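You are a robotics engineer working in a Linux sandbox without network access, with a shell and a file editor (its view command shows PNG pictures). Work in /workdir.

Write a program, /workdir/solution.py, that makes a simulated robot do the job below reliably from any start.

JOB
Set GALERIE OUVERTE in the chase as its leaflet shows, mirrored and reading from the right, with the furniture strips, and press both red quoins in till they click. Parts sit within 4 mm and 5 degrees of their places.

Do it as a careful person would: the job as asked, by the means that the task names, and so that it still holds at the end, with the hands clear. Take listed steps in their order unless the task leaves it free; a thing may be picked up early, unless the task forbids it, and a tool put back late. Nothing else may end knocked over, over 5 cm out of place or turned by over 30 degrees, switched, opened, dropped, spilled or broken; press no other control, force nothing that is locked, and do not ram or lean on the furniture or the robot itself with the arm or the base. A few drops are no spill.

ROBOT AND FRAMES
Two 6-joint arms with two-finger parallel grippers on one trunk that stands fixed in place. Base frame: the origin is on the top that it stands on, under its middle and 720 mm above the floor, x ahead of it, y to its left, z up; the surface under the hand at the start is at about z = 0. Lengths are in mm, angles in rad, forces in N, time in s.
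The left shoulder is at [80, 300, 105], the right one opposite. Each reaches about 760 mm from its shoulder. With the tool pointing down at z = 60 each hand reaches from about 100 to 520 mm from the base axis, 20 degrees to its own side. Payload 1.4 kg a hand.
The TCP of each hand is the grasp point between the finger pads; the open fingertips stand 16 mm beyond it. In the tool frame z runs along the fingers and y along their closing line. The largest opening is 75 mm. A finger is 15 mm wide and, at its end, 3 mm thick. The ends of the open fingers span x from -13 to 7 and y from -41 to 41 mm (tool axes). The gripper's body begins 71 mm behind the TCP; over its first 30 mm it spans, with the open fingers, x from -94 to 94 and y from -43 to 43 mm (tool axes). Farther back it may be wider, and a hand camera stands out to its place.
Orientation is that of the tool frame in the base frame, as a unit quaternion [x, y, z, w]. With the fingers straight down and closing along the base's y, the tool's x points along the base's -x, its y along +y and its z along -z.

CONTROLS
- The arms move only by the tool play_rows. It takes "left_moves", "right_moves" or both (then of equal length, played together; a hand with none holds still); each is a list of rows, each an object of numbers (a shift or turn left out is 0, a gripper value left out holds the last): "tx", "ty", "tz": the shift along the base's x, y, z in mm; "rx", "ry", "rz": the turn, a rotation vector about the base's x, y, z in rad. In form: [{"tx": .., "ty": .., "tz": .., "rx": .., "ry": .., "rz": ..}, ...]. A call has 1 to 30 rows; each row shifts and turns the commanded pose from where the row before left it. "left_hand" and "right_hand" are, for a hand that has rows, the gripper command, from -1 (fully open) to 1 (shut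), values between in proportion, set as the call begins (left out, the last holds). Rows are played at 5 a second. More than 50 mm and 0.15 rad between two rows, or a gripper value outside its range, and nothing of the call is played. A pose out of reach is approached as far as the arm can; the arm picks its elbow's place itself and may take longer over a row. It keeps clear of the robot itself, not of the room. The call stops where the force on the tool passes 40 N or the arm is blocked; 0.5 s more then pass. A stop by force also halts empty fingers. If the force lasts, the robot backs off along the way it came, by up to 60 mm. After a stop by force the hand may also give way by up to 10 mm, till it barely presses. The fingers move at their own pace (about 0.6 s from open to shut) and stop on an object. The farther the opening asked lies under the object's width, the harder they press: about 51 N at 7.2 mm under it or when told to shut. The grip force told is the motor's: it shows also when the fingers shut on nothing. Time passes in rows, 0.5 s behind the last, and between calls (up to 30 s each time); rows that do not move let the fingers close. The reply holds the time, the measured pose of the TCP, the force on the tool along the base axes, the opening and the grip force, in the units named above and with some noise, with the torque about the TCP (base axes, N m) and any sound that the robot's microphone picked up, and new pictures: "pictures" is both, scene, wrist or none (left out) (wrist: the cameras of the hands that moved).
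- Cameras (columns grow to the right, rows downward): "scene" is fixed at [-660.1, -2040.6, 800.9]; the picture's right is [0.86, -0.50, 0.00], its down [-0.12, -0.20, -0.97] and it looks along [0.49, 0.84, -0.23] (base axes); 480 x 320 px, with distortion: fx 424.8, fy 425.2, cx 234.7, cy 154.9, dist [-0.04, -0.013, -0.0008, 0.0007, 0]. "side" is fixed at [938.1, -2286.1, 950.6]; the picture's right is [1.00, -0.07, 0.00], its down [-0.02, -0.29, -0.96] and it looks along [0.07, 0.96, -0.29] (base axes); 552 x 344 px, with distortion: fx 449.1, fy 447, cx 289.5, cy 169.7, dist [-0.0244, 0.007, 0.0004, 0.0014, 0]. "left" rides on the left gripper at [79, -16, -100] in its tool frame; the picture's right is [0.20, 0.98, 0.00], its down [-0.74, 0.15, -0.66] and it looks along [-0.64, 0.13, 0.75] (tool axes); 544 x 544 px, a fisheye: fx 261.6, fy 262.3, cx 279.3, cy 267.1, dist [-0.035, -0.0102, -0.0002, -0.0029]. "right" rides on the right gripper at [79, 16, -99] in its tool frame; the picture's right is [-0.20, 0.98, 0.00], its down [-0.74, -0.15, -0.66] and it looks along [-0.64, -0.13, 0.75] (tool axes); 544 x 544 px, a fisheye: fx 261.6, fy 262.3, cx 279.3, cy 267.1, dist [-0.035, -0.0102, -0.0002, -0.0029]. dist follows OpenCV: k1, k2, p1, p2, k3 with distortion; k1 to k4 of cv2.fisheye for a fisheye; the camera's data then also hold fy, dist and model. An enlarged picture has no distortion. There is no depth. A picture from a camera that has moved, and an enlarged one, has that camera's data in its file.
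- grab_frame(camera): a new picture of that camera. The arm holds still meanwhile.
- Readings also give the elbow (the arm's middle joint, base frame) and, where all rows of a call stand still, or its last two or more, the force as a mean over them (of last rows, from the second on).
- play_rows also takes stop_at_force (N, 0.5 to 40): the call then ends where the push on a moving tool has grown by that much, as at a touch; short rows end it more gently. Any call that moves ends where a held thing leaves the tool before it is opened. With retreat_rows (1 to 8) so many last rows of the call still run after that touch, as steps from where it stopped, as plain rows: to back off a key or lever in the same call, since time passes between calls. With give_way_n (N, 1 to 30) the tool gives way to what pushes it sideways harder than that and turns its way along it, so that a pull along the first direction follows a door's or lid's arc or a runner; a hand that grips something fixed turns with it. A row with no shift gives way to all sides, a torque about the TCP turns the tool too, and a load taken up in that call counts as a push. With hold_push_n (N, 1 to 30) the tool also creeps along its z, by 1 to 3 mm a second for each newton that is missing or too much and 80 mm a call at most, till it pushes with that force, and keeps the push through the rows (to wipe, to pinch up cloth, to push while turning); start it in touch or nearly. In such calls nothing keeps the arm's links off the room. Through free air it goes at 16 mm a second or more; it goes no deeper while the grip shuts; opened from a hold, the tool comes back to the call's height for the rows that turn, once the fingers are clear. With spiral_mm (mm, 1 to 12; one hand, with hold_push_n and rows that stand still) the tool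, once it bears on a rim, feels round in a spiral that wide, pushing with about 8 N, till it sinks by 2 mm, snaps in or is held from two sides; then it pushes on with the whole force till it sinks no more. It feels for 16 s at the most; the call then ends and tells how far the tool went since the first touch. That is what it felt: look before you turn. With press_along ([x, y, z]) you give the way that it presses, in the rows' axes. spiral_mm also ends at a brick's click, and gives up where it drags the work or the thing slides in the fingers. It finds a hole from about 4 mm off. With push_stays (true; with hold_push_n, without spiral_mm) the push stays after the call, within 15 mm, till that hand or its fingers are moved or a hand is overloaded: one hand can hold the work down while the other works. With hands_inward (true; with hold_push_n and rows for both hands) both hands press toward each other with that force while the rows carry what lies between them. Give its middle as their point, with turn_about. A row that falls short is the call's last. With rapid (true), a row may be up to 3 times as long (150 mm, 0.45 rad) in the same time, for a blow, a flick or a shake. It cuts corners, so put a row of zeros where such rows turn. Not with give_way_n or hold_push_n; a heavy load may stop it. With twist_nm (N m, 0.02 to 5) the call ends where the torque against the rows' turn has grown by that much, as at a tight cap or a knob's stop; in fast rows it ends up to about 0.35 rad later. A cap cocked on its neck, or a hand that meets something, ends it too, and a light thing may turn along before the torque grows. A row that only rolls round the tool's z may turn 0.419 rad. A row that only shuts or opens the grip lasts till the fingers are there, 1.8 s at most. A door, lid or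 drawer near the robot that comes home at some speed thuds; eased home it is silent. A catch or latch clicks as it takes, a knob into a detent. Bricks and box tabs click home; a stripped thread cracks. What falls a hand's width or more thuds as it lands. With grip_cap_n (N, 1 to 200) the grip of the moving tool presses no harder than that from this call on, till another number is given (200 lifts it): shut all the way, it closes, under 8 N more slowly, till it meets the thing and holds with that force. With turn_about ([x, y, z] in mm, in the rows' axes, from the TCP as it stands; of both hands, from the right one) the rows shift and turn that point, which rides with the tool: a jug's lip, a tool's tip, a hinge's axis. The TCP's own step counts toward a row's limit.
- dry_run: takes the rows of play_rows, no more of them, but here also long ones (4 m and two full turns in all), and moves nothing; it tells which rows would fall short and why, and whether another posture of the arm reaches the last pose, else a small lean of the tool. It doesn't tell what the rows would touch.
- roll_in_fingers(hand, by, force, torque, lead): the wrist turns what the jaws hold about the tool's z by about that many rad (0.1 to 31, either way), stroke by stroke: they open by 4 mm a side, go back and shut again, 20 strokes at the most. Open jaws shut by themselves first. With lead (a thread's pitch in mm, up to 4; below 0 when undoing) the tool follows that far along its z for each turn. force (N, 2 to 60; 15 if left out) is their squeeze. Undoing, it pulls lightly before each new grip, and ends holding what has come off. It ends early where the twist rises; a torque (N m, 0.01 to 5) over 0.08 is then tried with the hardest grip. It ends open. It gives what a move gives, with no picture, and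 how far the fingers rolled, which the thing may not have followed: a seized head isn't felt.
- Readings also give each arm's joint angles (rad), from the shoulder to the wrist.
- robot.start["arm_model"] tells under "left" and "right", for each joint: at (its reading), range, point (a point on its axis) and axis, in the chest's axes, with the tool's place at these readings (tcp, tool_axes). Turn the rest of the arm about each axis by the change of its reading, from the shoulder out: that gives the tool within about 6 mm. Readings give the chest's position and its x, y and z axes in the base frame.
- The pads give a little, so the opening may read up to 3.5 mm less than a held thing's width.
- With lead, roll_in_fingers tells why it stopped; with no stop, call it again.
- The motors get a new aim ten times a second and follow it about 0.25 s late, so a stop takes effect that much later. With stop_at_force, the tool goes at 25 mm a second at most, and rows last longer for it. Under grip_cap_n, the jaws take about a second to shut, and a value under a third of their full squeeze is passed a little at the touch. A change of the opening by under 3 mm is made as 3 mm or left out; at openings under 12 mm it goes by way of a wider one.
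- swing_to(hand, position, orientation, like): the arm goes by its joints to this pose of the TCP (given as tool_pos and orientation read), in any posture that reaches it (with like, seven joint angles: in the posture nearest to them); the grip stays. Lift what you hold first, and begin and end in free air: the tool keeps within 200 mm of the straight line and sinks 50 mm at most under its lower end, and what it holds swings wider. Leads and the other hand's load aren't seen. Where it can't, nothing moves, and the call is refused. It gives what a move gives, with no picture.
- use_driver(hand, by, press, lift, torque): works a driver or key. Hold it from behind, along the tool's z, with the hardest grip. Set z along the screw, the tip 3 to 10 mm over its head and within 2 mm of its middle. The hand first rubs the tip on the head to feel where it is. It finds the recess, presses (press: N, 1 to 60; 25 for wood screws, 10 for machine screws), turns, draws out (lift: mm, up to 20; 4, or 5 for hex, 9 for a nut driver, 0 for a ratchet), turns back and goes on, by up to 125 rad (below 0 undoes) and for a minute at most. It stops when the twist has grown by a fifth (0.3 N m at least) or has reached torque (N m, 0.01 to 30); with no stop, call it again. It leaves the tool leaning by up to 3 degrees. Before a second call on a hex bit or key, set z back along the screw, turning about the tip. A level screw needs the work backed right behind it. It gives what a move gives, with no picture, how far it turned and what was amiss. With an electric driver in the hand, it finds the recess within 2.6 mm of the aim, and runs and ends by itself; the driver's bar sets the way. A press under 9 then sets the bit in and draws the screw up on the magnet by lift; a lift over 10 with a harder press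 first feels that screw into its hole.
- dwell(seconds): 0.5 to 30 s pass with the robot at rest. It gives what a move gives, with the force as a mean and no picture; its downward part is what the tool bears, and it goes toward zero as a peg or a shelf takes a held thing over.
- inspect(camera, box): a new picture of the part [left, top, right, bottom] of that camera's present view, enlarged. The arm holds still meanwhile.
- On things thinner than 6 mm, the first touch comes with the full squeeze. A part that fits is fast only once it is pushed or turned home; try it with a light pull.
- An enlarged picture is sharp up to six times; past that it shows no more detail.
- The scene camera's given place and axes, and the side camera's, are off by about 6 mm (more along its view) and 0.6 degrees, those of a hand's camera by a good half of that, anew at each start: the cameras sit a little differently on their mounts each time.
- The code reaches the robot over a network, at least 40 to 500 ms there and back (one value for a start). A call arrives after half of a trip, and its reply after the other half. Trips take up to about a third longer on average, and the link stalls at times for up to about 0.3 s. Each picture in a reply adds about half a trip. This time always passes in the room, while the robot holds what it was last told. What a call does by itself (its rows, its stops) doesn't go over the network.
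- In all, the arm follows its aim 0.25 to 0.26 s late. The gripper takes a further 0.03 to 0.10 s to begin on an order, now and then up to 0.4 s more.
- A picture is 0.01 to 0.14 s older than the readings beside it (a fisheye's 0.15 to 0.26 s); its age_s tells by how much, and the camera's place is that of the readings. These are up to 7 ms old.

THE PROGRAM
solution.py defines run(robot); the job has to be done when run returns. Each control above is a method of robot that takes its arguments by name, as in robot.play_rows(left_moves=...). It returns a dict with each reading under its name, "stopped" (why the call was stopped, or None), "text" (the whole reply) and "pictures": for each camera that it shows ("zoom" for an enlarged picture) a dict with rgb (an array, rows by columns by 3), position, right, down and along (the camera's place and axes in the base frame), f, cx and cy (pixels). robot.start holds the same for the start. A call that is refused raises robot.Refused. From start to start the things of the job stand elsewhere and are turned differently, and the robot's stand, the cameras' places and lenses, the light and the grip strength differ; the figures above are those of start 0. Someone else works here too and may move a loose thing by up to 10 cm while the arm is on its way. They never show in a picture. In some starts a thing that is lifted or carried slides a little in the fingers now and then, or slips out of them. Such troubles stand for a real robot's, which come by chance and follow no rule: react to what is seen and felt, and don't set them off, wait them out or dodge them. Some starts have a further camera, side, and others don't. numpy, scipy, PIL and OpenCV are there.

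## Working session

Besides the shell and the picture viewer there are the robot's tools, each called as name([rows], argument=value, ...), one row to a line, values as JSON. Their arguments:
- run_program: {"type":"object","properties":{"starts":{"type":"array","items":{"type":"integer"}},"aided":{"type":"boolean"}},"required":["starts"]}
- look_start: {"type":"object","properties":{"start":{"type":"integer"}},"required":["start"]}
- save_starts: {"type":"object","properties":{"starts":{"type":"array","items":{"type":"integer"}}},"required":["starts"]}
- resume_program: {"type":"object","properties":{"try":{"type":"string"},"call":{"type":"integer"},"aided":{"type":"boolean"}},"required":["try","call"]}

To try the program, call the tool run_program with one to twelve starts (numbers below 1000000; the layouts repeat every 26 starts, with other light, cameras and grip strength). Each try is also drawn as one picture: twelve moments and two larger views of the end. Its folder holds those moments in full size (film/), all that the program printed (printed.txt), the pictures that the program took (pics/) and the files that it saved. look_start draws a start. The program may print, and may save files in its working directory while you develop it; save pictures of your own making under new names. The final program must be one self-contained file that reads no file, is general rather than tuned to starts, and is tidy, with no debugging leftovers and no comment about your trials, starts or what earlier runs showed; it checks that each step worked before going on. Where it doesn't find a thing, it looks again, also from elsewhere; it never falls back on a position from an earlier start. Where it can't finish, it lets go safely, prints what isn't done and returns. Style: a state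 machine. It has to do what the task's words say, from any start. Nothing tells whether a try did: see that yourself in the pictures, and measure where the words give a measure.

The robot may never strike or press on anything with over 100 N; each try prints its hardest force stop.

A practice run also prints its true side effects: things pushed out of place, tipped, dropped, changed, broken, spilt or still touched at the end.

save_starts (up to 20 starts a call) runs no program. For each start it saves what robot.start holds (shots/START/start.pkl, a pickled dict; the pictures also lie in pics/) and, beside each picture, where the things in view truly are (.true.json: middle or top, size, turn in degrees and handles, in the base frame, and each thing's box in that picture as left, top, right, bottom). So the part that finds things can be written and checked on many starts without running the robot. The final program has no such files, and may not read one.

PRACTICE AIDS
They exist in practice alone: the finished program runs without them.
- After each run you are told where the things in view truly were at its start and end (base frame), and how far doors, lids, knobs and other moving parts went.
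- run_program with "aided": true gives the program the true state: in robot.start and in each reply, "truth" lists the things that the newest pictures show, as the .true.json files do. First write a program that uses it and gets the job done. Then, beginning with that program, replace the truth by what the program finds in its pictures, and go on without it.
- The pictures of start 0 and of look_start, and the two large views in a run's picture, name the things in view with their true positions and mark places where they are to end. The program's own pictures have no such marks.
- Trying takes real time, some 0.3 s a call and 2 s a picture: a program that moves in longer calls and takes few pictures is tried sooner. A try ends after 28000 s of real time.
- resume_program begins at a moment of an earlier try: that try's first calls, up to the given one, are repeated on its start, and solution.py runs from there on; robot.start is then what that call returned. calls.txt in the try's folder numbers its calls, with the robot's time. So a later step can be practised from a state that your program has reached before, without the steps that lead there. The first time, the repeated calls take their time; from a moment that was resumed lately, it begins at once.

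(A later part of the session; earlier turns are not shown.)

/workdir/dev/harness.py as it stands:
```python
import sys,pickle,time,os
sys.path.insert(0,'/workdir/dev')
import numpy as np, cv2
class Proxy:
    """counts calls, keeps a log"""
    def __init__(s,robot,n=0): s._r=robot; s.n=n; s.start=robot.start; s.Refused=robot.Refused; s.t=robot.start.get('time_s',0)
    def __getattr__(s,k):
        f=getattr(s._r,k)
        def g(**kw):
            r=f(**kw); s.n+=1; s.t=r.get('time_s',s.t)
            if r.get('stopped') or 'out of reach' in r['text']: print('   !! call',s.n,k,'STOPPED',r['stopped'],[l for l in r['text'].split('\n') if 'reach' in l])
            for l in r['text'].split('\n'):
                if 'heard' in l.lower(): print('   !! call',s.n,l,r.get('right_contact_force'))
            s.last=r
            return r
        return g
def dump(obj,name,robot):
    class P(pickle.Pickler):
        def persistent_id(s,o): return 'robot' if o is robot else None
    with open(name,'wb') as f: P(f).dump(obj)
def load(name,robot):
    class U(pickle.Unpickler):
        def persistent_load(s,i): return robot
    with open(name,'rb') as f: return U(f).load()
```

View /workdir/runs/022_start8/film.png

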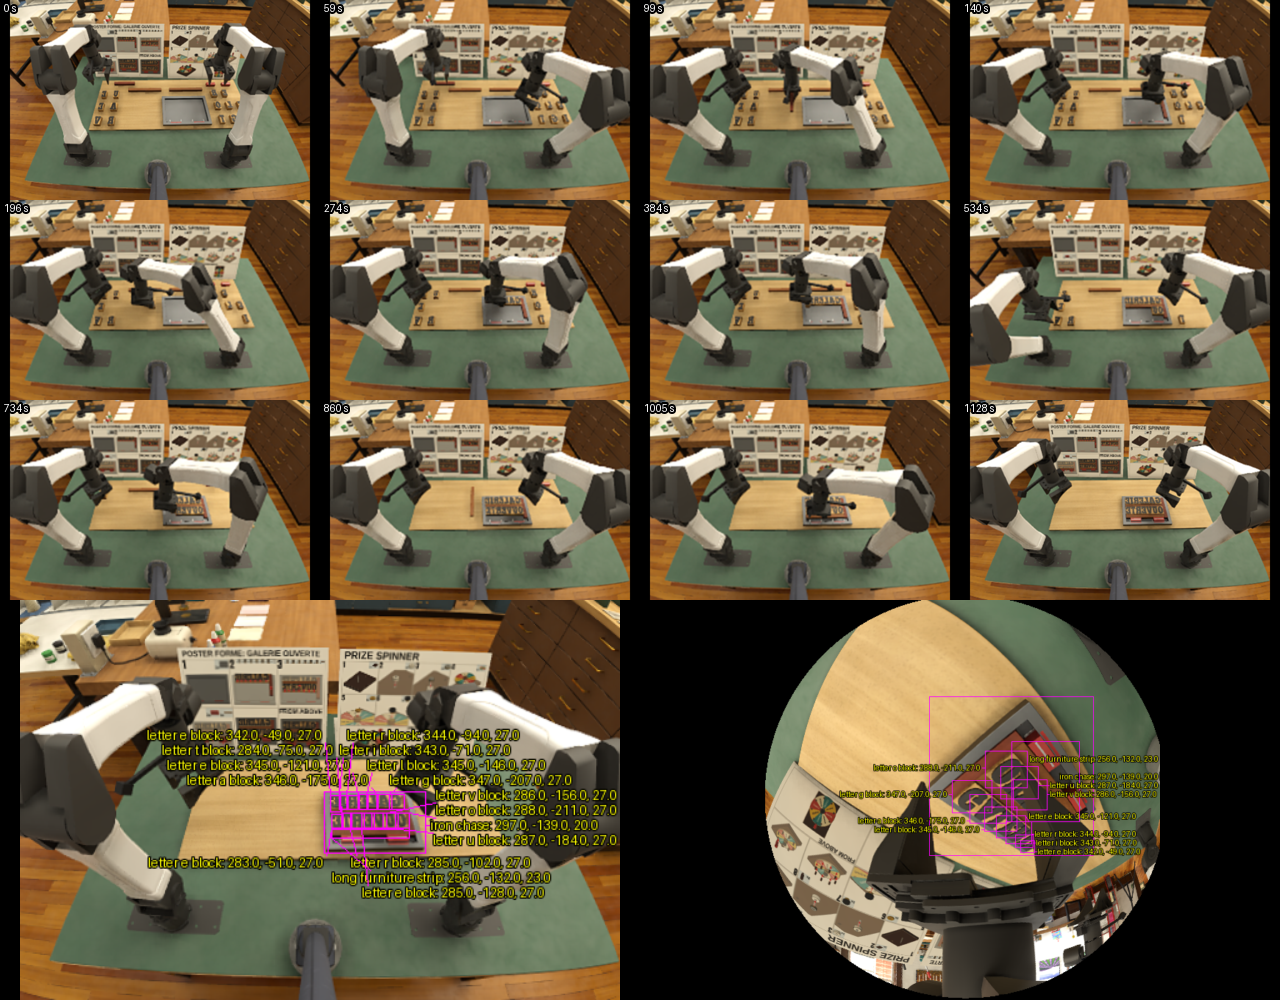

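```bash
cd /workdir/dev; awk "/^== SET.*16\)/{c=1} c" ../runs/022_start8/log.txt | cut -c1-150 | head -36; grep -B12 -A12 "doesn't show" ../runs/022_start7/log.txt | cut -c1-150
```

```text
== SET c521 t868 ('long strip', 16)
    travel c523(2) r err [ 0.2 -0.4  0.9 -0.5 -0.  -0.4] aim-rd [-0.2  0.4 -0.6] F [1.1 1.8 0.5] w 16.0
  look c524 n 1366 0.91 innov [ 0.3 -0.8 -0.  -0.1  0.  -0. ] 1.9s low: []
     held long strip [48.75  0.77  0.5 ] [-0.9 -0.2  0.6 -0.   0.1  0. ]
    creep  c525(1) r err [-0.5  1.   0.7 -0.6 -0.2 -0.1] aim-rd [ 0.6 -1.  -0.6] F [ 1.1  2.3 -0.1] w 16.0
    creep  c527(2) r err [-1.1 -0.7 -1.1 -0.   0.1 -0.1] aim-rd [ 1.2  0.4 -2.2] F [-1.6 -1.  -0.5] w 16.0
    creep  c528(1) r err [ 0.6  3.6  1.2  0.3 -0.4 -0. ] aim-rd [-0.5 -3.6 -1.3] F [ 0.5  2.2 -1.2] w 16.0
    creep  c530(2) r err [ 0.4  1.9  3.2  0.3 -0.4  0.1] aim-rd [-0.4 -4.4 -9.1] F [-3.1 -1.   4.5] w 16.0
== CHECK c532 t887 ('long strip', 16)
  look c533 n 1433 0.90 innov [-0.1  0.   0.4  0.2 -0.1  0.1] 0.5s low: []
     unsure long strip [115.99   0.61   0.47] [1.4 3.9 0.  0.  0.  0.7]
   off slot [-6.3  3.6  0.   0.  -0.   0.7]
== PUSH c533 t887 ('long strip', 16)
    travel c534(1) r err [-0.9 -0.2  1.2 -0.2  0.1  0.2] aim-rd [ 0.8  0.2 -1. ] F [ 2.8  1.5 -0.4] w 0.0
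    creep  c536(2) r err [-0.2  0.3  1.   0.3 -0.2 -0. ] aim-rd [ 0.6 -0.3 -4.6] F [-0.8  0.1  0.7] w 0.0
    creep  c538(2) r err [ 0.1  0.2 -0.4  0.3 -0.2 -0.2] aim-rd [ 0.5 -0.7 -3. ] F [-0.5 -0.4  1.3] w 0.0
    creep  c539(1) r err [-1.4  0.3  1.5  0.1 -0.2 -0.1] aim-rd [ 1.4 -0.3 -1.6] F [1.3 2.1 0.8] w 0.0
    creep  c540(1) r err [ 1.1  1.4  1.1  0.1 -0.2 -0.2] aim-rd [-1.1 -1.4 -1.1] F [1.8 1.2 0. ] w 0.0
== CHECK c541 t899 ('long strip', 16)
  look c542 n 1515 0.89 innov [-0.   0.1 -0.4 -0.   0.1 -0. ] 1.9s low: []
     unsure long strip [103.76   0.83   0.31] [ 0.3  0.  -0.   0.   0.  -0.6]
   off slot [ 0.1  3.6  0.   0.  -0.   0.1]
== PUSH c542 t899 ('long strip', 16)
    travel c543(1) r err [ 0.2 -0.1  2.6  0.2 -0.2 -0.2] aim-rd [-0.2  0.1 -2.4] F [0.5 0.8 1.1] w 0.0
    creep  c545(2) r err [-0.9 -0.3 -1.6 -0.4  0.3  0.1] aim-rd [ 1.2  0.2 -1.8] F [ 0.  -1.5  0.3] w 0.0
    creep  c546(1) r err [-1.5  0.9  1.5  0.2 -0.3 -0.1] aim-rd [ 1.6 -1.  -1.6] F [-1.2  0.4  0.2] w 0.0
    creep  c547(1) r err [ 0.5  1.  -0.  -0.  -0.1 -0.1] aim-rd [-0.5 -1.   0. ] F [1.1 0.9 0.6] w 0.0
== CHECK c548 t911 ('long strip', 16)
  look c549 n 1509 0.91 innov [ 0.2 -0.2  0.1 -0.   0.  -0. ] 1.9s low: []
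     unsure long strip [103.58   0.82   0.3 ] [ 0.2  0.  -0.   0.  -0.  -0. ]
   off slot [ 0.1  3.7  0.   0.  -0.   0. ]
== PUSH c549 t911 ('long strip', 16)
    travel c550(1) r err [ 0.1  0.3  1.8 -0.1 -0.  -0.1] aim-rd [-0.  -0.3 -1.6] F [ 0.9 -0.2  0.1] w 0.0
    creep  c552(2) r err [-0.3  0.  -0.2  0.2 -0.2 -0.1] aim-rd [ 0.1 -1.4 -3.2] F [-0.7  0.1  0.2] w 0.0
    creep  c553(1) r err [-1.4  1.1  0.9  0.1 -0.2 -0.1] aim-rd [ 1.5 -1.1 -1. ] F [-2.5 -0.8 -0.8] w 0.0
    creep  c554(1) r err [ 0.8  1.9  0.6  0.2 -0.1 -0.1] aim-rd [-0.8 -1.9 -0.6] F [ 2.6  1.1 -0.4] w 0.0
== CHECK c277 t460 ('long strip', 8)
  look c278 n 1055 0.93 innov [0.  1.2 0.1 0.1 0.  0.2] 1.6s low: []
     unsure long strip [110.61   0.87   0.86] [-4.2  2.  -0.  -0.   0.   1.6]
   off slot [-11.4   1.    0.    0.   -0.    1.5]
== PUSH c278 t460 ('long strip', 8)
    travel c279(1) r err [ 0.2 -2.6  1.5 -0.3  0.1 -0.2] aim-rd [-0.2  2.3 -1.3] F [-3.9 -4.4 -2.9] w 0.0
    creep  c281(2) r err [ 0.6 -0.5  0.6  0.  -0.1 -0. ] aim-rd [-1.2  1.2 -4.1] F [0.  0.3 1.2] w 0.0
    creep  c282(1) r err [-1.3 -1.2  2.1 -0.1  0.2 -0.2] aim-rd [ 1.3  1.2 -2. ] F [-3.  -1.2 -0.7] w 0.0
    creep  c283(1) r err [ 2.8 -1.3  1.6 -0.1  0.2 -0.2] aim-rd [-2.8  1.3 -1.6] F [2.9 1.  1. ] w 0.0
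== CHECK c284 t471 ('long strip', 8)
  look c285 n 1103 0.92 innov [-0.  -0.5 -0.1 -0.1 -0.1 -0.1] 0.4s low: ['long strip 110 0.53']
     unsure long strip [110.18   0.53   0.52] [ 0.6  0.1 -0.   0.   0.  -1.6]
CHECK: the long strip doesn't show clearly
   off slot [ 0.6  1.1  0.   0.  -0.  -0.1]
== RECOVER c285 t471 ('long strip', 8)
    travel c286(1) r err [ 0.9 -0.  -0.2  0.1  0.1 -0.1] aim-rd [-0.8 -0.   0.2] F [-2.1 -2.2 -2.2] w 74.9
  look c287 n 1323 0.92 innov [-0.4 -0.4  0.5  0.   0.2  0. ] 0.4s low: []
== CHOOSE c287 t473 
== CHECK c287 t473 ('long strip', 8)
  look c288 n 1326 0.92 innov [ 0.1 -0.1  0.1  0.   0.   0. ] 0.5s low: []
     unsure long strip [135.01   0.81   0.8 ] [ 0.1  0.   0.   0.   0.  -0. ]
   off slot [ 0.7  0.9  0.   0.  -0.  -0.1]
== CHOOSE c288 t473 
   route right O [ 284. -320.] toolyaw 85 open 64.0 chase 0.0s
== PICK c288 t473 ('O', 9)
```

```bash
cd /workdir; ls dev; wc -l dev/p*.py dev/main.py; cat dev/wrap.py; cat dev/build.sh; cat dev/dig.sh
```

```text
__pycache__
above.png
build.sh
calib.py
calposes.pkl
calposes2.pkl
dbg.py
dig.sh
exp.py
glyph.pkl
glyph_extract.py
glyph_hand.py
glyphs.txt
harness.py
kin.py
main.py
main_v1.py
main_v3.py
mont.py
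p1_model.py
p2_vision.py
p2b_detect.py
p3_arm.py
p4_job.py
t_b.py
t_b2.py
t_c.py
t_col.py
t_det.py
t_e.py
t_edges.py
t_fit.py
t_gone.py
t_id.py
t_id2.py
t_m.py
t_mm.py
t_plan.py
t_share.py
t_st.py
t_survey.py
vis0.py
wrap.py
x1.py
x2.py
x3.py
x4.py
   257 dev/p1_model.py
   239 dev/p2_vision.py
   236 dev/p2b_detect.py
   187 dev/p3_arm.py
   643 dev/p4_job.py
  1589 dev/main.py
  3151 total
"""dev wrapper: logging, look dumps, checkpoints"""
from harness import *
from dbg import *
import time,traceback
N={'look':0}
def install(robot):
    Job=M.Job
    for name in('creep','travel','rise'):
        def mk(name,f):
            def g(s,target,*a,**k):
                n=robot.n
                try: return f(s,target,*a,**k)
                finally:
                    A=s.arm
                    if robot.n>n and name!='rise': print('    %-6s c%d(%d) %s err'%(name,robot.n,robot.n-n,A.side[0]),(difference(A.tool,target)*DEG).round(1),'aim-rd',difference(A.aim,A.read)[:3].round(1),'F',A.force,'w',A.opening)
            return g
        setattr(Job,name,mk(name,getattr(Job,name)))
    look0=Job.look; view0=Job.view
    def view(s):
        v=view0(s); s._v=v; N['look']+=1; A=s.arm
        sc=s.scene
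        d=dict(pic=v.picture,pose=v.pose,mount=A.mount,opening=A.opening,side=A.side,read=A.read,joints=A.joints,call=robot.n,
               things=[(t.kind,t.pose,RESTING if t is not sc.board else KNOWN) for t in sc.things] if sc else [],held=(A.held.kind,A.tool@A.grip) if A.held else None,nset=len(sc.set) if sc else 0)
        pickle.dump(d,open('l%03d.pkl'%robot.n,'wb')); return v
    def look(s,unsure=None):
        A=s.arm; before=A.tool; old={t:t.pose for t in s.scene.things}; g0=A.grip; t0=time.process_time()
        v,q=look0(s,unsure); n=sum(a for a,b,_ in q.values())
        print('  look c%d n %d %.2f innov'%(robot.n,n,sum(a*b for a,b,_ in q.values())/n),(difference(A.tool,before)*DEG).round(1),'%.1fs'%(time.process_time()-t0),
              'low:',['%s %d %.2f'%(t.kind,a,b) for t,(a,b,_) in q.items() if a>30 and b<.6])
        if A.held: print('     held',A.held.kind,np.array(q[A.held]),(difference(A.grip,g0)*DEG).round(1))
        for t in [unsure] if unsure else []: print('     unsure',t.kind,np.array(q[t]),(difference(t.pose,old[t])*DEG).round(1))
        for t in s.scene.things:
            if t not in old: print('     NEW',t.kind,t.pose[:3,3].round(0),'%.0f'%np.degrees(yaw_of(t.pose)))
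        for t in old:
            if t not in s.scene.things: print('     GONE',t.kind,t.pose[:3,3].round(0),np.array(q[t]))
        cv2.imwrite('v%03d.jpg'%robot.n,draw(v,s.scene.things+([A.held] if A.held else []))[...,::-1])
        return v,q
    Job.view=view; Job.look=look
def run(robot,**k):
    out=sys.stdout; sys.stdout=open('log.txt','w',buffering=1)
    try: r=run1(robot,**k)
    except Exception: r=traceback.format_exc(); print(r)
    sys.stdout.close(); sys.stdout=out; print(r)
def run1(robot,ck=None,upto=None,hook=None):
    robot=Proxy(robot,0); install(robot)
    if ck:
        job,state,robot.n=load(ck,robot)
        for a in job.arms.values(): a.take(robot.start)
    else: job,state=M.Job(robot),State.FIND_BOARD
    while state is not State.DONE:
        job._v=None
        for a in job.arms.values(): a.reply={k:v for k,v in a.reply.items() if k!='pictures'}
        if state in(State.CHOOSE,State.SET,State.RECOVER,State.PRESS,State.CHECK): dump((job,state,robot.n),'ck%03d_%s.pkl'%(robot.n,state.name),robot)
        t0=time.process_time(); old=state
        print('== %s c%d t%.0f'%(state.name,robot.n,robot.t),(job.slot.kind,job.slots.index(job.slot)) if job.slot and state is not State.CHOOSE else '')
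        if hook: state=hook(job,state,robot) or state
        state=job.step(state)
        if old is State.CHOOSE and state is State.PICK:
            r=job.route; print('   route',r.arm.side,r.part.kind,r.part.pose[:2,3].round(),'toolyaw %.0f'%np.degrees(yaw_of(r.part.pose@r.hold)),'open',r.opening,'chase' if r.into_chase else ('aside',r.goal[:2,3].round(),round(np.degrees(yaw_of(r.goal)))),'%.1fs'%(time.process_time()-t0))
        if old is State.CHECK and job.slot.part and job.scene.chase: print('   off slot',(job.misplacement(job.slot,job.slot.part)*DEG).round(1))
        if old is State.INSPECT and job.scene.chase and all(s.part for s in job.slots): print('   INSPECT',[s.kind for s in job.amiss],'worst',np.abs([job.misplacement(s,s.part)*DEG for s in job.slots]).max(0).round(1))
        if upto and state is State.CHOOSE and sum(s.part is not None for s in job.slots)>=upto: break
    print('RESULT',job.undone() or 'all done','t %.0f'%robot.t)
    return '%s t %.0f'%(job.undone()[:3] or 'all done',robot.t)
#!/bin/bash
cd /workdir/dev
python3 - <<'PY'
import os
s=''.join(open(f).read() for f in ('p1_model.py','p2_vision.py','p2b_detect.py','p3_arm.py','p4_job.py') if os.path.exists(f))
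s=s.replace('#GLYPHS#\n',open('glyphs.txt').read() if os.path.exists('glyphs.txt') else 'GLYPHS = {}\n')
open('main.py','w').write(s.rstrip()+'\n')
PY
#!/bin/bash
# digest of a run
for d in "$@"; do echo "=== $d"; f=/workdir/runs/$d/log.txt
awk '/^== CHOOSE/{c=1} c' $f | grep -E "^[A-Z_]+:|NEW|GONE|!!|RESULT|  INSPECT|== SURVEY|== RECOVER" | cut -c1-150 | head -40
python3 - $f <<'PY'
import sys,re
L=open(sys.argv[1]).read().split('\n'); out=[]; last=None; n=0
for l in L:
    if l.startswith('== CHECK'): k=l.split("('")[1].split("'")[0][:5]; n+=1
    if 'off slot' in l: last=[float(x) for x in re.findall(r'-?\d+\.?\d*',l)]
    if l.startswith('== CHOOSE') and last: out.append('%s(%.1f,%.1f,%.0f)%s'%(k,last[0],last[1],last[5],'' if n<3 else 'x%d'%n)); last=None; n=0
print(' '.join(out))
big=[l.strip()[:80] for l in L if l.startswith('     held') and max(abs(float(x)) for x in re.findall(r'-?\d+\.?\d*',l.split('] [')[1]))>3]
print('big grip changes:',big)
PY
done
```

```bash
cd /workdir/dev; cat p1_model.py; cat p2_vision.py
```

```text
"""Sets GALERIE OUVERTE in the chase, adds the furniture and presses the quoins home.

The hand cameras are located against a model of the things on the board, so that every
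move is made in the board's frame and not by the motors' readings alone.  The right hand
sets all parts; the left hand passes over those that lie beyond the right one's reach.
Lengths are in mm and angles in rad.
"""
import copy
import enum
import itertools
from collections import Counter
from dataclasses import dataclass
from typing import NamedTuple

import cv2
import numpy as np
from scipy.spatial.transform import Rotation

# ---------------------------------------------------------------------------- poses


def pose(position=(0, 0, 0), rotation=None):
    matrix = np.eye(4)
    matrix[:3, 3] = position
    if rotation is not None:
        matrix[:3, :3] = rotation
    return matrix


def turn(vector):
    return pose(rotation=Rotation.from_rotvec(vector).as_matrix())


def flat(x, y, z, yaw=0.0):
    return pose((x, y, z)) @ turn((0, 0, yaw))


def inverse(matrix):
    return pose(-matrix[:3, :3].T @ matrix[:3, 3], matrix[:3, :3].T)


def apply(matrix, points):
    return np.asarray(points, float) @ matrix[:3, :3].T + matrix[:3, 3]


def nudged(matrix, step):
    """The pose shifted by step[:3] and turned about its own origin by step[3:]."""
    return pose(matrix[:3, 3] + step[:3], turn(step[3:])[:3, :3] @ matrix[:3, :3])


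def difference(matrix, other):
    """The step that nudges other to matrix."""
    rotation = Rotation.from_matrix(matrix[:3, :3] @ other[:3, :3].T)
    return np.r_[matrix[:3, 3] - other[:3, 3], rotation.as_rotvec()]


def yaw_of(matrix):
    return np.arctan2(-matrix[0, 1], matrix[1, 1])


def wrap(angle, period=2 * np.pi):
    return (angle + period / 2) % period - period / 2


def length(vector):
    return float(np.linalg.norm(vector))


# ---------------------------------------------------------------------------- the things
# A thing's origin is the middle of its underside.  As set in the chase, its x points
# away from the robot and its y to the left.

BOARD_TOP = 12.0
BOARD_SIZE = (318.0, 798.0, 12.0)
CHASE_SIZE = (168.0, 234.0, 16.0)
HOLLOW = (138.0, 204.0)
FLOOR = 3.0
SEATS = (-55.0, 55.0)
QUOIN_PROUD = 2.2
LETTER_DEPTH, LETTER_HEIGHT, SHOULDER = 42.0, 23.0, 20.0
LETTER_WIDTH = {"G": 31.0, "A": 33.0, "L": 25.6, "E": 24.0, "R": 29.5, "I": 17.5,
                "O": 27.7, "U": 26.4, "V": 30.0, "T": 23.0}
BAR_SIZE = {"long strip": (17.0, 186.0, 16.0), "short strip": (17.0, 119.0, 16.0),
            "quoin": (18.0, 50.0, 18.0)}

#GLYPHS#

# Usual colours of the materials: lit from above, and on a side.
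COLOURS = {
    "table": ((98, 122, 97), (98, 122, 97)),
    "board": ((201, 166, 108), (105, 80, 42)),
    "wood": ((198, 156, 94), (113, 78, 36)),
    "ink": ((75, 71, 63), (34, 25, 16)),
    "iron": ((112, 112, 107), (29, 30, 29)),
    "outer iron": ((112, 112, 107), (72, 57, 35)),
    "white": ((175, 172, 162), (90, 90, 86)),
    "mark": ((177, 60, 52), (177, 60, 52)),
    "long strip": ((160, 102, 60), (54, 28, 10)),
    "short strip": ((130, 72, 53), (53, 29, 20)),
    "quoin": ((190, 76, 68), (81, 24, 14)),
}
MATERIAL = {name: 2 * index for index, name in enumerate(COLOURS)}
PALETTE = np.array([colour for pair in COLOURS.values() for colour in pair], float)
GLYPH_SCALE = 8


def block(size, centre=(0.0, 0.0), foot=0.0):
    low = np.array([centre[0] - size[0] / 2, centre[1] - size[1] / 2, foot])
    return low, low + size


def points_along(start, end, spacing, margin):
    span = length(end - start)
    count = max(int((span - 2 * margin) / spacing), 1)
    share = (margin + (np.arange(count) + 0.5) * (span - 2 * margin) / count) / span
    return start + share[:, None] * (end - start), np.tile((end - start) / span, (count, 1))


def box_edges(low, high, spacing, top_only=False):
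    ring = np.array([(low[0], low[1]), (high[0], low[1]), (high[0], high[1]), (low[0], high[1])])
    lines = []
    for here, there in zip(ring, np.roll(ring, -1, axis=0)):
        lines.append((np.r_[here, high[2]], np.r_[there, high[2]]))
        if not top_only:
            lines.append((np.r_[here, low[2]], np.r_[there, low[2]]))
            lines.append((np.r_[here, low[2]], np.r_[here, high[2]]))
    return [points_along(a, b, spacing, 1.2) for a, b in lines if length(b - a) > 3]


class Thing:
    """A rigid thing made of boxes, with points on its edges for fitting it to pictures."""

    def __init__(self, kind, place=None):
        self.kind = kind
        self.pose = np.eye(4) if place is None else place
        self.is_letter = kind in LETTER_WIDTH
        self.glyph = None
        if kind == "board":
            self.size = np.array(BOARD_SIZE)
            self.boxes = [(*block(self.size), "board")]
            edges = box_edges(*block(self.size), 5.0)
        elif kind == "chase":
            edges = self._shape_chase()
        elif self.is_letter:
            self.size = np.array([LETTER_DEPTH, LETTER_WIDTH[kind], LETTER_HEIGHT])
            body = block((*self.size[:2], SHOULDER))
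            self.boxes = [(*body, "wood")]
            edges = box_edges(*body, 3.0)
        else:
            self.size = np.array(BAR_SIZE[kind])
            self.boxes = [(*block(self.size), kind)]
            edges = box_edges(*block(self.size), 2.0)
            if kind == "quoin":
                stripe = block((2.4, 44.0, 0.05), foot=self.size[2])
                self.boxes.append((*stripe, "white"))
                edges += box_edges(*stripe, 3.0, top_only=True)
        self.relief_from = sum(len(points) for points, _ in edges)
        if self.is_letter and kind in GLYPHS:
            edges += self._shape_glyph()
        self.points = np.vstack([points for points, _ in edges])
        self.tangents = np.vstack([tangents for _, tangents in edges])

    def _shape_chase(self):
        self.size = np.array(CHASE_SIZE)
        depth, width, height = CHASE_SIZE
        rim = (depth - HOLLOW[0]) / 2
        self.boxes = [(*block((depth, width, FLOOR)), "iron")]
        for side in (-1, 1):
            self.boxes.append((*block((rim, width, height), (side * (depth - rim) / 2, 0)), "iron"))
            self.boxes.append((*block((depth, rim, height), (0, side * (width - rim) / 2)), "iron"))
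            self.boxes.append((*block((0.1, width, height), (side * depth / 2, 0)), "outer iron"))
            self.boxes.append((*block((depth, 0.1, height), (0, side * width / 2)), "outer iron"))
        edges = box_edges(*block(self.size), 2.5)
        edges += box_edges(*block((*HOLLOW, height)), 2.5, top_only=True)
        for seat in SEATS:
            mark = block((4.0, 50.0, 0.05), (-HOLLOW[0] / 2 - 4.0, seat), height)
            self.boxes.append((*mark, "mark"))
            edges += box_edges(*mark, 2.5, top_only=True)
            for side in (-1, 1):
                tick = block((16.0, 2.5, 3.0), (-HOLLOW[0] / 2 + 8.0, seat + side * 27.0), FLOOR)
                self.boxes.append((*tick, "white"))
        return edges

    def _shape_glyph(self):
        outlines = [np.array(ring.split(), float).reshape(-1, 2) / 10 for ring in GLYPHS[self.kind]]
        self.glyph = np.zeros((48 * GLYPH_SCALE, 48 * GLYPH_SCALE), np.uint8)
        cv2.fillPoly(self.glyph, [np.round((ring[:, ::-1] + 24) * GLYPH_SCALE).astype(np.int32)
                                  for ring in outlines], 1)
        edges = []
        for ring in outlines:
            corners = np.c_[ring, np.full(len(ring), LETTER_HEIGHT)]
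            for a, b in zip(corners, np.roll(corners, -1, axis=0)):
                if length(b - a) > 1.5:
                    edges.append(points_along(a, b, 1.6, 0.5))
        return edges

    def inked(self, points):
        cell = np.clip(np.round((points[:, :2] + 24) * GLYPH_SCALE), 0, len(self.glyph) - 1).astype(int)
        return self.glyph[cell[:, 0], cell[:, 1]] > 0

    def edges_from(self, eye):
        """Edge points and their directions in the board's frame, as they show from the eye."""
        points = self.points.copy()
        relief, along = points[self.relief_from:], self.tangents[self.relief_from:]
        to_eye = apply(inverse(self.pose), eye) - relief
        facing = along[:, 1] * to_eye[:, 0] - along[:, 0] * to_eye[:, 1] > 0
        relief[facing, 2] = SHOULDER
        return apply(self.pose, points), self.tangents @ self.pose[:3, :3].T

    def hit(self, eye, rays):
        """For each ray, the distance to this thing and the index of the colour met there."""
        eye, rays = apply(inverse(self.pose), eye), rays @ self.pose[:3, :3]
        rays = np.where(np.abs(rays) < 1e-9, 1e-9, rays)
        distance, colour = np.full(len(rays), np.inf), np.zeros(len(rays), int)
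        for low, high, material in self.boxes:
            first, second = (low - eye) / rays, (high - eye) / rays
            entries = np.minimum(first, second)
            entry = entries.max(axis=1)
            met = (entry <= np.maximum(first, second).min(axis=1)) & (entry > 0) & (entry < distance)
            distance[met] = entry[met]
            colour[met] = MATERIAL[material] + (np.abs(self.pose[2, entries[met].argmax(axis=1)]) < 0.7)
        if self.glyph is not None:
            for level in np.linspace(LETTER_HEIGHT, SHOULDER + 0.05, 4):
                entry = (level - eye[2]) / rays[:, 2]
                met = (entry > 0) & (entry < distance) & self.inked(eye + entry[:, None] * rays)
                distance[met] = entry[met]
                colour[met] = MATERIAL["ink"] + (level < LETTER_HEIGHT)
        return distance, colour

    def at(self, place):
        twin = copy.copy(self)
        twin.pose = place
        return twin

    @property
    def centre(self):
        return apply(self.pose, (0, 0, self.size[2] / 2))

    def footprint(self, margin=0.0):
        signs = np.array([(-1, -1), (1, -1), (1, 1), (-1, 1)])
        return apply(self.pose, np.c_[signs * (self.size[:2] / 2 + margin), np.zeros(4)])[:, :2]


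def cast(things, eye, rays):
    """For each ray: the distance, the index of the thing (-1 for the table) and the colour met."""
    distance = eye[2] / np.maximum(-rays[:, 2], 1e-6)
    owner, colour = np.full(len(rays), -1), np.full(len(rays), MATERIAL["table"])
    for index, thing in enumerate(things):
        offset = thing.centre - eye
        near = np.flatnonzero(offset @ offset - (rays @ offset) ** 2 < thing.size @ thing.size / 4 + 1)
        if len(near):
            reach, met_colour = thing.hit(eye, rays[near])
            met = reach < distance[near]
            distance[near[met]], owner[near[met]], colour[near[met]] = reach[met], index, met_colour[met]
    return distance, owner, colour


# ---------------------------------------------------------------------------- pictures

TIP = 16.0
# Sections of a finger: height in the tool's z, its span in x, and its thickness in front.
FINGER = ((TIP, -5.9, 6.2, 2.6), (-10.0, -26.2, 6.2, 7.2), (-35.0, -43.0, 7.5, 20.0),
          (-56.0, -52.0, 9.0, 33.0), (-72.0, -52.0, 12.0, 33.0))
PALM = np.array([(x, y, z) for x in (-55, 14) for y in (-70, -20, 20, 70) for z in (-69, -100, -150)])


def finger_corners(section, side, opening):
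    height, back, front, thickness = section
    return [(x, side * (opening / 2 + y), height)
            for x, y in ((back, 0), (front, 0), (front, thickness), (back, 2.6))]


def camera_pose(picture):
    axes = np.array([picture["right"], picture["down"], picture["along"]]).T
    return pose(picture["position"], Rotation.from_matrix(axes).as_matrix())


def tone(rgb):
    """Brightness, redness and greenness on a log scale, where a colour cast is only an offset."""
    red, green, blue = np.moveaxis(np.log(np.maximum(rgb, 0) + 10.0), -1, 0)
    return np.stack([(red + green + blue) / 3, red - blue, green - (red + blue) / 2], axis=-1)


PALETTE_TONE = tone(PALETTE)
# How the scatter of an edge's change in brightness, redness and greenness grows with each of them.
EDGE_SCATTER = np.array([(0.45, 0.25, 0.06), (0.12, 0.42, 0.12), (0.1, 0.1, 0.4)])


def square_grid(centre, count, cell):
    steps = np.arange(-count, count + 1) * cell
    return centre + np.stack(np.meshgrid(steps, steps, 0, indexing="ij"), axis=-1)[:, :, 0]


class View:
    """A hand camera's picture, with the camera's pose in the board's frame."""

    def __init__(self, picture, camera, mount, opening):
        self.picture, self.pose = picture, camera
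        self.rgb = picture["rgb"].astype(np.float32)
        self.focal = np.array([picture["f"], picture.get("fy", picture["f"])])
        self.middle = np.array([picture["cx"], picture["cy"]])
        self.lens = picture["dist"] if picture.get("model") == "fisheye" else None
        self.clear = self._clear_pixels(mount, opening)
        self.rgb *= self._white_balance()

    @property
    def eye(self):
        return self.pose[:3, 3]

    def _bend(self, angle):
        k, square = self.lens, angle * angle
        return 1 + square * (k[0] + square * (k[1] + square * (k[2] + square * k[3])))

    def pixels_of(self, local):
        if self.lens is None:
            scale = 1 / np.maximum(local[:, 2], 1e-3)
        else:
            radius = np.hypot(local[:, 0], local[:, 1]) + 1e-9
            angle = np.minimum(np.arctan2(radius, local[:, 2]), 1.3)
            scale = angle * self._bend(angle) / radius
        return local[:, :2] * scale[:, None] * self.focal + self.middle

    def project(self, points):
        return self.pixels_of(apply(inverse(self.pose), points))

    def rays(self, pixels):
        plane = (pixels - self.middle) / self.focal
        radius = np.hypot(plane[:, 0], plane[:, 1]) + 1e-9
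        angle = np.arctan(radius) if self.lens is None else radius
        for _ in range(0 if self.lens is None else 6):
            angle = radius / self._bend(np.minimum(angle, 1.3))
        return np.c_[plane * (np.sin(angle) / radius)[:, None], np.cos(angle)] @ self.pose[:3, :3].T

    def _clear_pixels(self, mount, opening):
        """Marks the pixels that show the room, and not the hand or the lens's dark rim."""
        rows, columns = self.rgb.shape[:2]
        clear = np.zeros((rows, columns), np.uint8)
        if self.lens is None:
            clear[3:-3, 3:-3] = 1
        else:
            cv2.circle(clear, tuple(int(v) for v in np.round(self.middle)), min(rows, columns) // 2 - 6, 1, -1)
            clear[:3], clear[-3:], clear[:, :3], clear[:, -3:] = 0, 0, 0, 0
        solids = [finger_corners(a, side, opening) + finger_corners(b, side, opening)
                  for side in (-1, 1) for a, b in zip(FINGER, FINGER[1:])]
        for solid in solids + [PALM]:
            hull = cv2.convexHull(np.round(self.pixels_of(apply(inverse(mount), solid))).astype(np.int32))
            cv2.fillConvexPoly(clear, hull, 0)
        return cv2.erode(clear, np.ones((7, 7), np.uint8))

    def _white_balance(self):
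        """Gains for the three channels that give the board its usual colour."""
        pixels = self.project(square_grid((*self.eye[:2], BOARD_TOP), 50, 5.0).reshape(-1, 3))
        colours = self.colours_at(pixels[None])[0, self.is_clear(pixels)]
        usual = seen = PALETTE[MATERIAL["board"]]
        for share in (1.0, 0.7, 0.5, 0.5):
            alike = np.all(np.abs(tone(colours) - tone(seen)) < share * np.array([0.9, 0.4, 0.2]), axis=1)
            if alike.sum() > 100:
                seen = np.median(colours[alike], axis=0)
        return usual / seen

    def is_clear(self, pixels):
        cell = np.round(np.clip(pixels, 0, np.array(self.clear.shape[::-1]) - 1)).astype(int)
        return self.clear[cell[..., 1], cell[..., 0]] > 0

    def colours_at(self, pixels):
        pixels = pixels.astype(np.float32)
        return cv2.remap(self.rgb, pixels[..., 0], pixels[..., 1], cv2.INTER_LINEAR)


def mount_by_fingers(view, mount, opening):
    """The camera's pose on the tool, shifted until the fingers' outline lies on their picture."""
    lines = []
    for side in (-1, 1):
        tip, middle, root = (np.array(finger_corners(section, side, opening)) for section in FINGER[:3])
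        outline = [root[0], middle[0], tip[0], tip[1], tip[2], middle[2]][::side]
        spacings = (4.0, 2.5, 2.0, 0.25, 1.5)[::side]
        lines += [points_along(a, b, spacing, 0.4) for a, b, spacing in zip(outline, outline[1:], spacings)]
    points, tangents = (np.vstack(column) for column in zip(*lines))
    local = apply(inverse(mount), points)
    along = view.pixels_of(local + 0.3 * tangents @ mount[:3, :3]) - view.pixels_of(local)
    normals = along[:, ::-1] * (1, -1) / np.linalg.norm(along, axis=1)[:, None]
    shift = np.zeros(3)
    for span, step, width in ((10.0, 1.0, 1.5), (1.2, 0.2, 0.8)):
        steps = np.arange(-span, span + 0.01, step)
        shifts = shift + np.stack(np.meshgrid(steps, steps, 1.5 * steps), axis=-1).reshape(-1, 3)
        pixels = view.pixels_of((local + shifts[:, None]).reshape(-1, 3)).reshape(len(shifts), -1, 2)
        outside, inside = (view.colours_at(pixels + k * width * normals).max(axis=2) for k in (1, -1))
        shift = shifts[np.minimum(outside - inside, 70).sum(axis=1).argmax()]
    return mount @ pose(-shift)


def expected_edges(view, things, wanted):
    """The visible edge points of the wanted things, with the change of tone across each."""
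    owner = np.concatenate([np.full(len(thing.points), index) for index, thing in enumerate(wanted)])
    lengthwise = np.concatenate([np.abs(thing.tangents[:, 1]) > 0.7 for thing in wanted])
    points, tangents = (np.vstack(column) for column in zip(*(thing.edges_from(view.eye) for thing in wanted)))
    pixels = view.project(points)
    along = view.project(points + 0.5 * tangents) - pixels
    stretch = np.linalg.norm(along, axis=1) + 1e-9
    normals = along[:, ::-1] * (1, -1) / stretch[:, None]
    keep = view.is_clear(pixels) & (stretch > 0.15)
    owner, lengthwise, points, pixels, normals, stretch = (
        a[keep] for a in (owner, lengthwise, points, pixels, normals, stretch))
    offset = points - view.eye
    reach = np.linalg.norm(offset, axis=1)
    rays = [offset / reach[:, None]] + [view.rays(pixels + s * normals) for s in (-0.3, 0.3, -1.6, 1.6, -3.6, 3.6)]
    distance, _, colour = (a.reshape(7, -1) for a in cast(things, view.eye, np.vstack(rays)))
    at, beside, beyond = colour[1:3], colour[3:5], colour[5:]
    change = PALETTE_TONE[beside[1]] - PALETTE_TONE[beside[0]]
    contrast = np.linalg.norm(change / (0.3, 0.12, 0.08), axis=1)
    keep = (distance[0] > reach - 0.7) & (contrast > 1.1) & (at[0] != at[1]) & np.all(at // 2 == beside // 2, axis=0)
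    edge_on = np.any((at % 2 == 1) & (at // 2 != MATERIAL["ink"] // 2) & (at != beyond), axis=0)
    weight = np.minimum(stretch * 2.5, 1.0) * np.minimum(contrast / 3, 1.0) * np.where(edge_on, 0.25, 1.0)
    return tuple(a[keep] for a in (owner, lengthwise, points, pixels, normals, change, weight))


def find_edges(view, pixels, normals, change, radius, count=3):
    """Searches along each normal for steps of the expected kind; gives their offsets and merits."""
    offsets = np.arange(-radius - 2, radius + 2.01, 0.5)
    line = pixels[:, None] + offsets[None, :, None] * normals[:, None]
    side = normals[:, None, ::-1] * (0.8, -0.8)
    profile = sum(view.colours_at(line + k * side) for k in (-1, 0, 1)) / 3
    tones = tone(profile)
    seen = tones[:, 8:] - tones[:, :-8]
    spread = (0.25, 0.07, 0.05) + np.abs(change) @ EDGE_SCATTER
    direction = change / spread ** 2
    response = np.einsum("nsk,nk->ns", seen, direction) / np.einsum("nk,nk->n", change, direction)[:, None]
    mismatch = (((seen - change[:, None]) / spread[:, None]) ** 2).sum(axis=2)
    per_channel = direction @ np.array([(1 / 3, 1 / 3, 1 / 3), (1, 0, -1), (-0.5, 1, -0.5)])
    slope = (profile[:, 6:-2] + profile[:, 5:-3] - profile[:, 3:-5] - profile[:, 2:-6])
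    step = profile[:, 8:] - profile[:, :-8]
    axis = step + 0.5 * step * (per_channel[:, None] * step > 0)
    sharp = np.einsum("nsk,nsk->ns", slope, axis) / (np.linalg.norm(axis, axis=2) + 1e-6)
    before, here, after = sharp[:, :-2], sharp[:, 1:-1], sharp[:, 2:]
    peak = (here >= before) & (here > after) & (response[:, 1:-1] > 0.3) & view.is_clear(line[:, 5:-5])
    merit = peak * np.minimum(response[:, 1:-1], 1.0) / (1 + mismatch[:, 1:-1] / 4)
    place = offsets[5:-5] + 0.25 * (before - after) / np.minimum(before - 2 * here + after, -1e-6)
    best = np.argsort(-merit, axis=1)[:, :count]
    return np.take_along_axis(place, best, axis=1), np.take_along_axis(merit, best, axis=1)


class Found(NamedTuple):
    """How many of a thing's edge points are in sight, and the share of them that the picture shows:
    of all, and of the lengthwise or the crosswise ones, whichever is less."""
    sight: float = 0.0
    share: float = 0.0
    both_ways: float = 0.0


def fit(view, things, spreads, radii=(10, 6, 3, 2)):
    """Moves the view and the things in spreads so that the things' edges meet those in the picture.

    spreads gives, for the view and for each thing that is to be used, how far it may be off in
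    x, y, z and about these axes (0 for what is known).  Gives what was found of each thing.
    """
    used = [thing for thing in things if thing in spreads]
    movers = [view] + used
    starts = [mover.pose for mover in movers]
    stiffness = 1 / np.maximum(np.concatenate([spreads[mover] for mover in movers]), 1e-6) ** 2
    for radius in radii:
        owner, lengthwise, points, pixels, normals, change, weight = expected_edges(view, things, used)
        if len(owner) < 5:
            return {thing: Found() for thing in used}
        owner = owner + 1
        place, merit = find_edges(view, pixels, normals, change, radius)
        frames = np.array([mover.pose for mover in movers])[owner]
        local = np.einsum("nji,nj->ni", frames[:, :3, :3], points - frames[:, :3, 3])
        rows = np.arange(len(owner))
        for scale in np.geomspace(0.6 * radius, max(0.25 * radius, 0.6), 4):
            frames = np.array([mover.pose for mover in movers])[owner]
            lever = np.einsum("nij,nj->ni", frames[:, :3, :3], local)
            points = lever + frames[:, :3, 3]
            now = view.project(points)
            gaps = place - np.einsum("nk,nk->n", now - pixels, normals)[:, None]
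            liking = merit / (1 + (gaps / scale) ** 2) ** 2
            choice = liking.argmax(axis=1)
            gap, trust = gaps[rows, choice], liking[rows, choice] * weight / scale ** 2
            pull = np.stack([np.einsum("nk,nk->n", view.project(points + 0.1 * axis) - now, normals) * 10
                             for axis in np.eye(3)], axis=1)
            jacobian = np.zeros((len(owner), len(movers), 6))
            jacobian[:, 0] = -np.c_[pull, np.cross(points - view.eye, pull)]
            jacobian[rows, owner] = np.c_[pull, np.cross(lever, pull)]
            jacobian = jacobian.reshape(len(owner), -1)
            drift = np.concatenate([difference(mover.pose, start) for mover, start in zip(movers, starts)])
            step = np.linalg.solve((jacobian.T * trust) @ jacobian + np.diag(stiffness),
                                   jacobian.T @ (trust * gap) - stiffness * drift)
            for mover, part in zip(movers, step.reshape(-1, 6)):
                mover.pose = nudged(mover.pose, part)
    found = (np.abs(gap) < 1.0) & (merit[rows, choice] > 0.15)
    sight, hits = (np.bincount(2 * owner + lengthwise, amount, 2 * len(movers)).reshape(-1, 2)
                   for amount in (weight, weight * found))
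    shares = hits.sum(axis=1) / np.maximum(sight.sum(axis=1), 1e-6)
    both_ways = ((hits + 4 * shares[:, None]) / (sight + 4)).min(axis=1)
    return dict(zip(used, map(Found, sight.sum(axis=1)[1:], shares[1:], both_ways[1:])))
```

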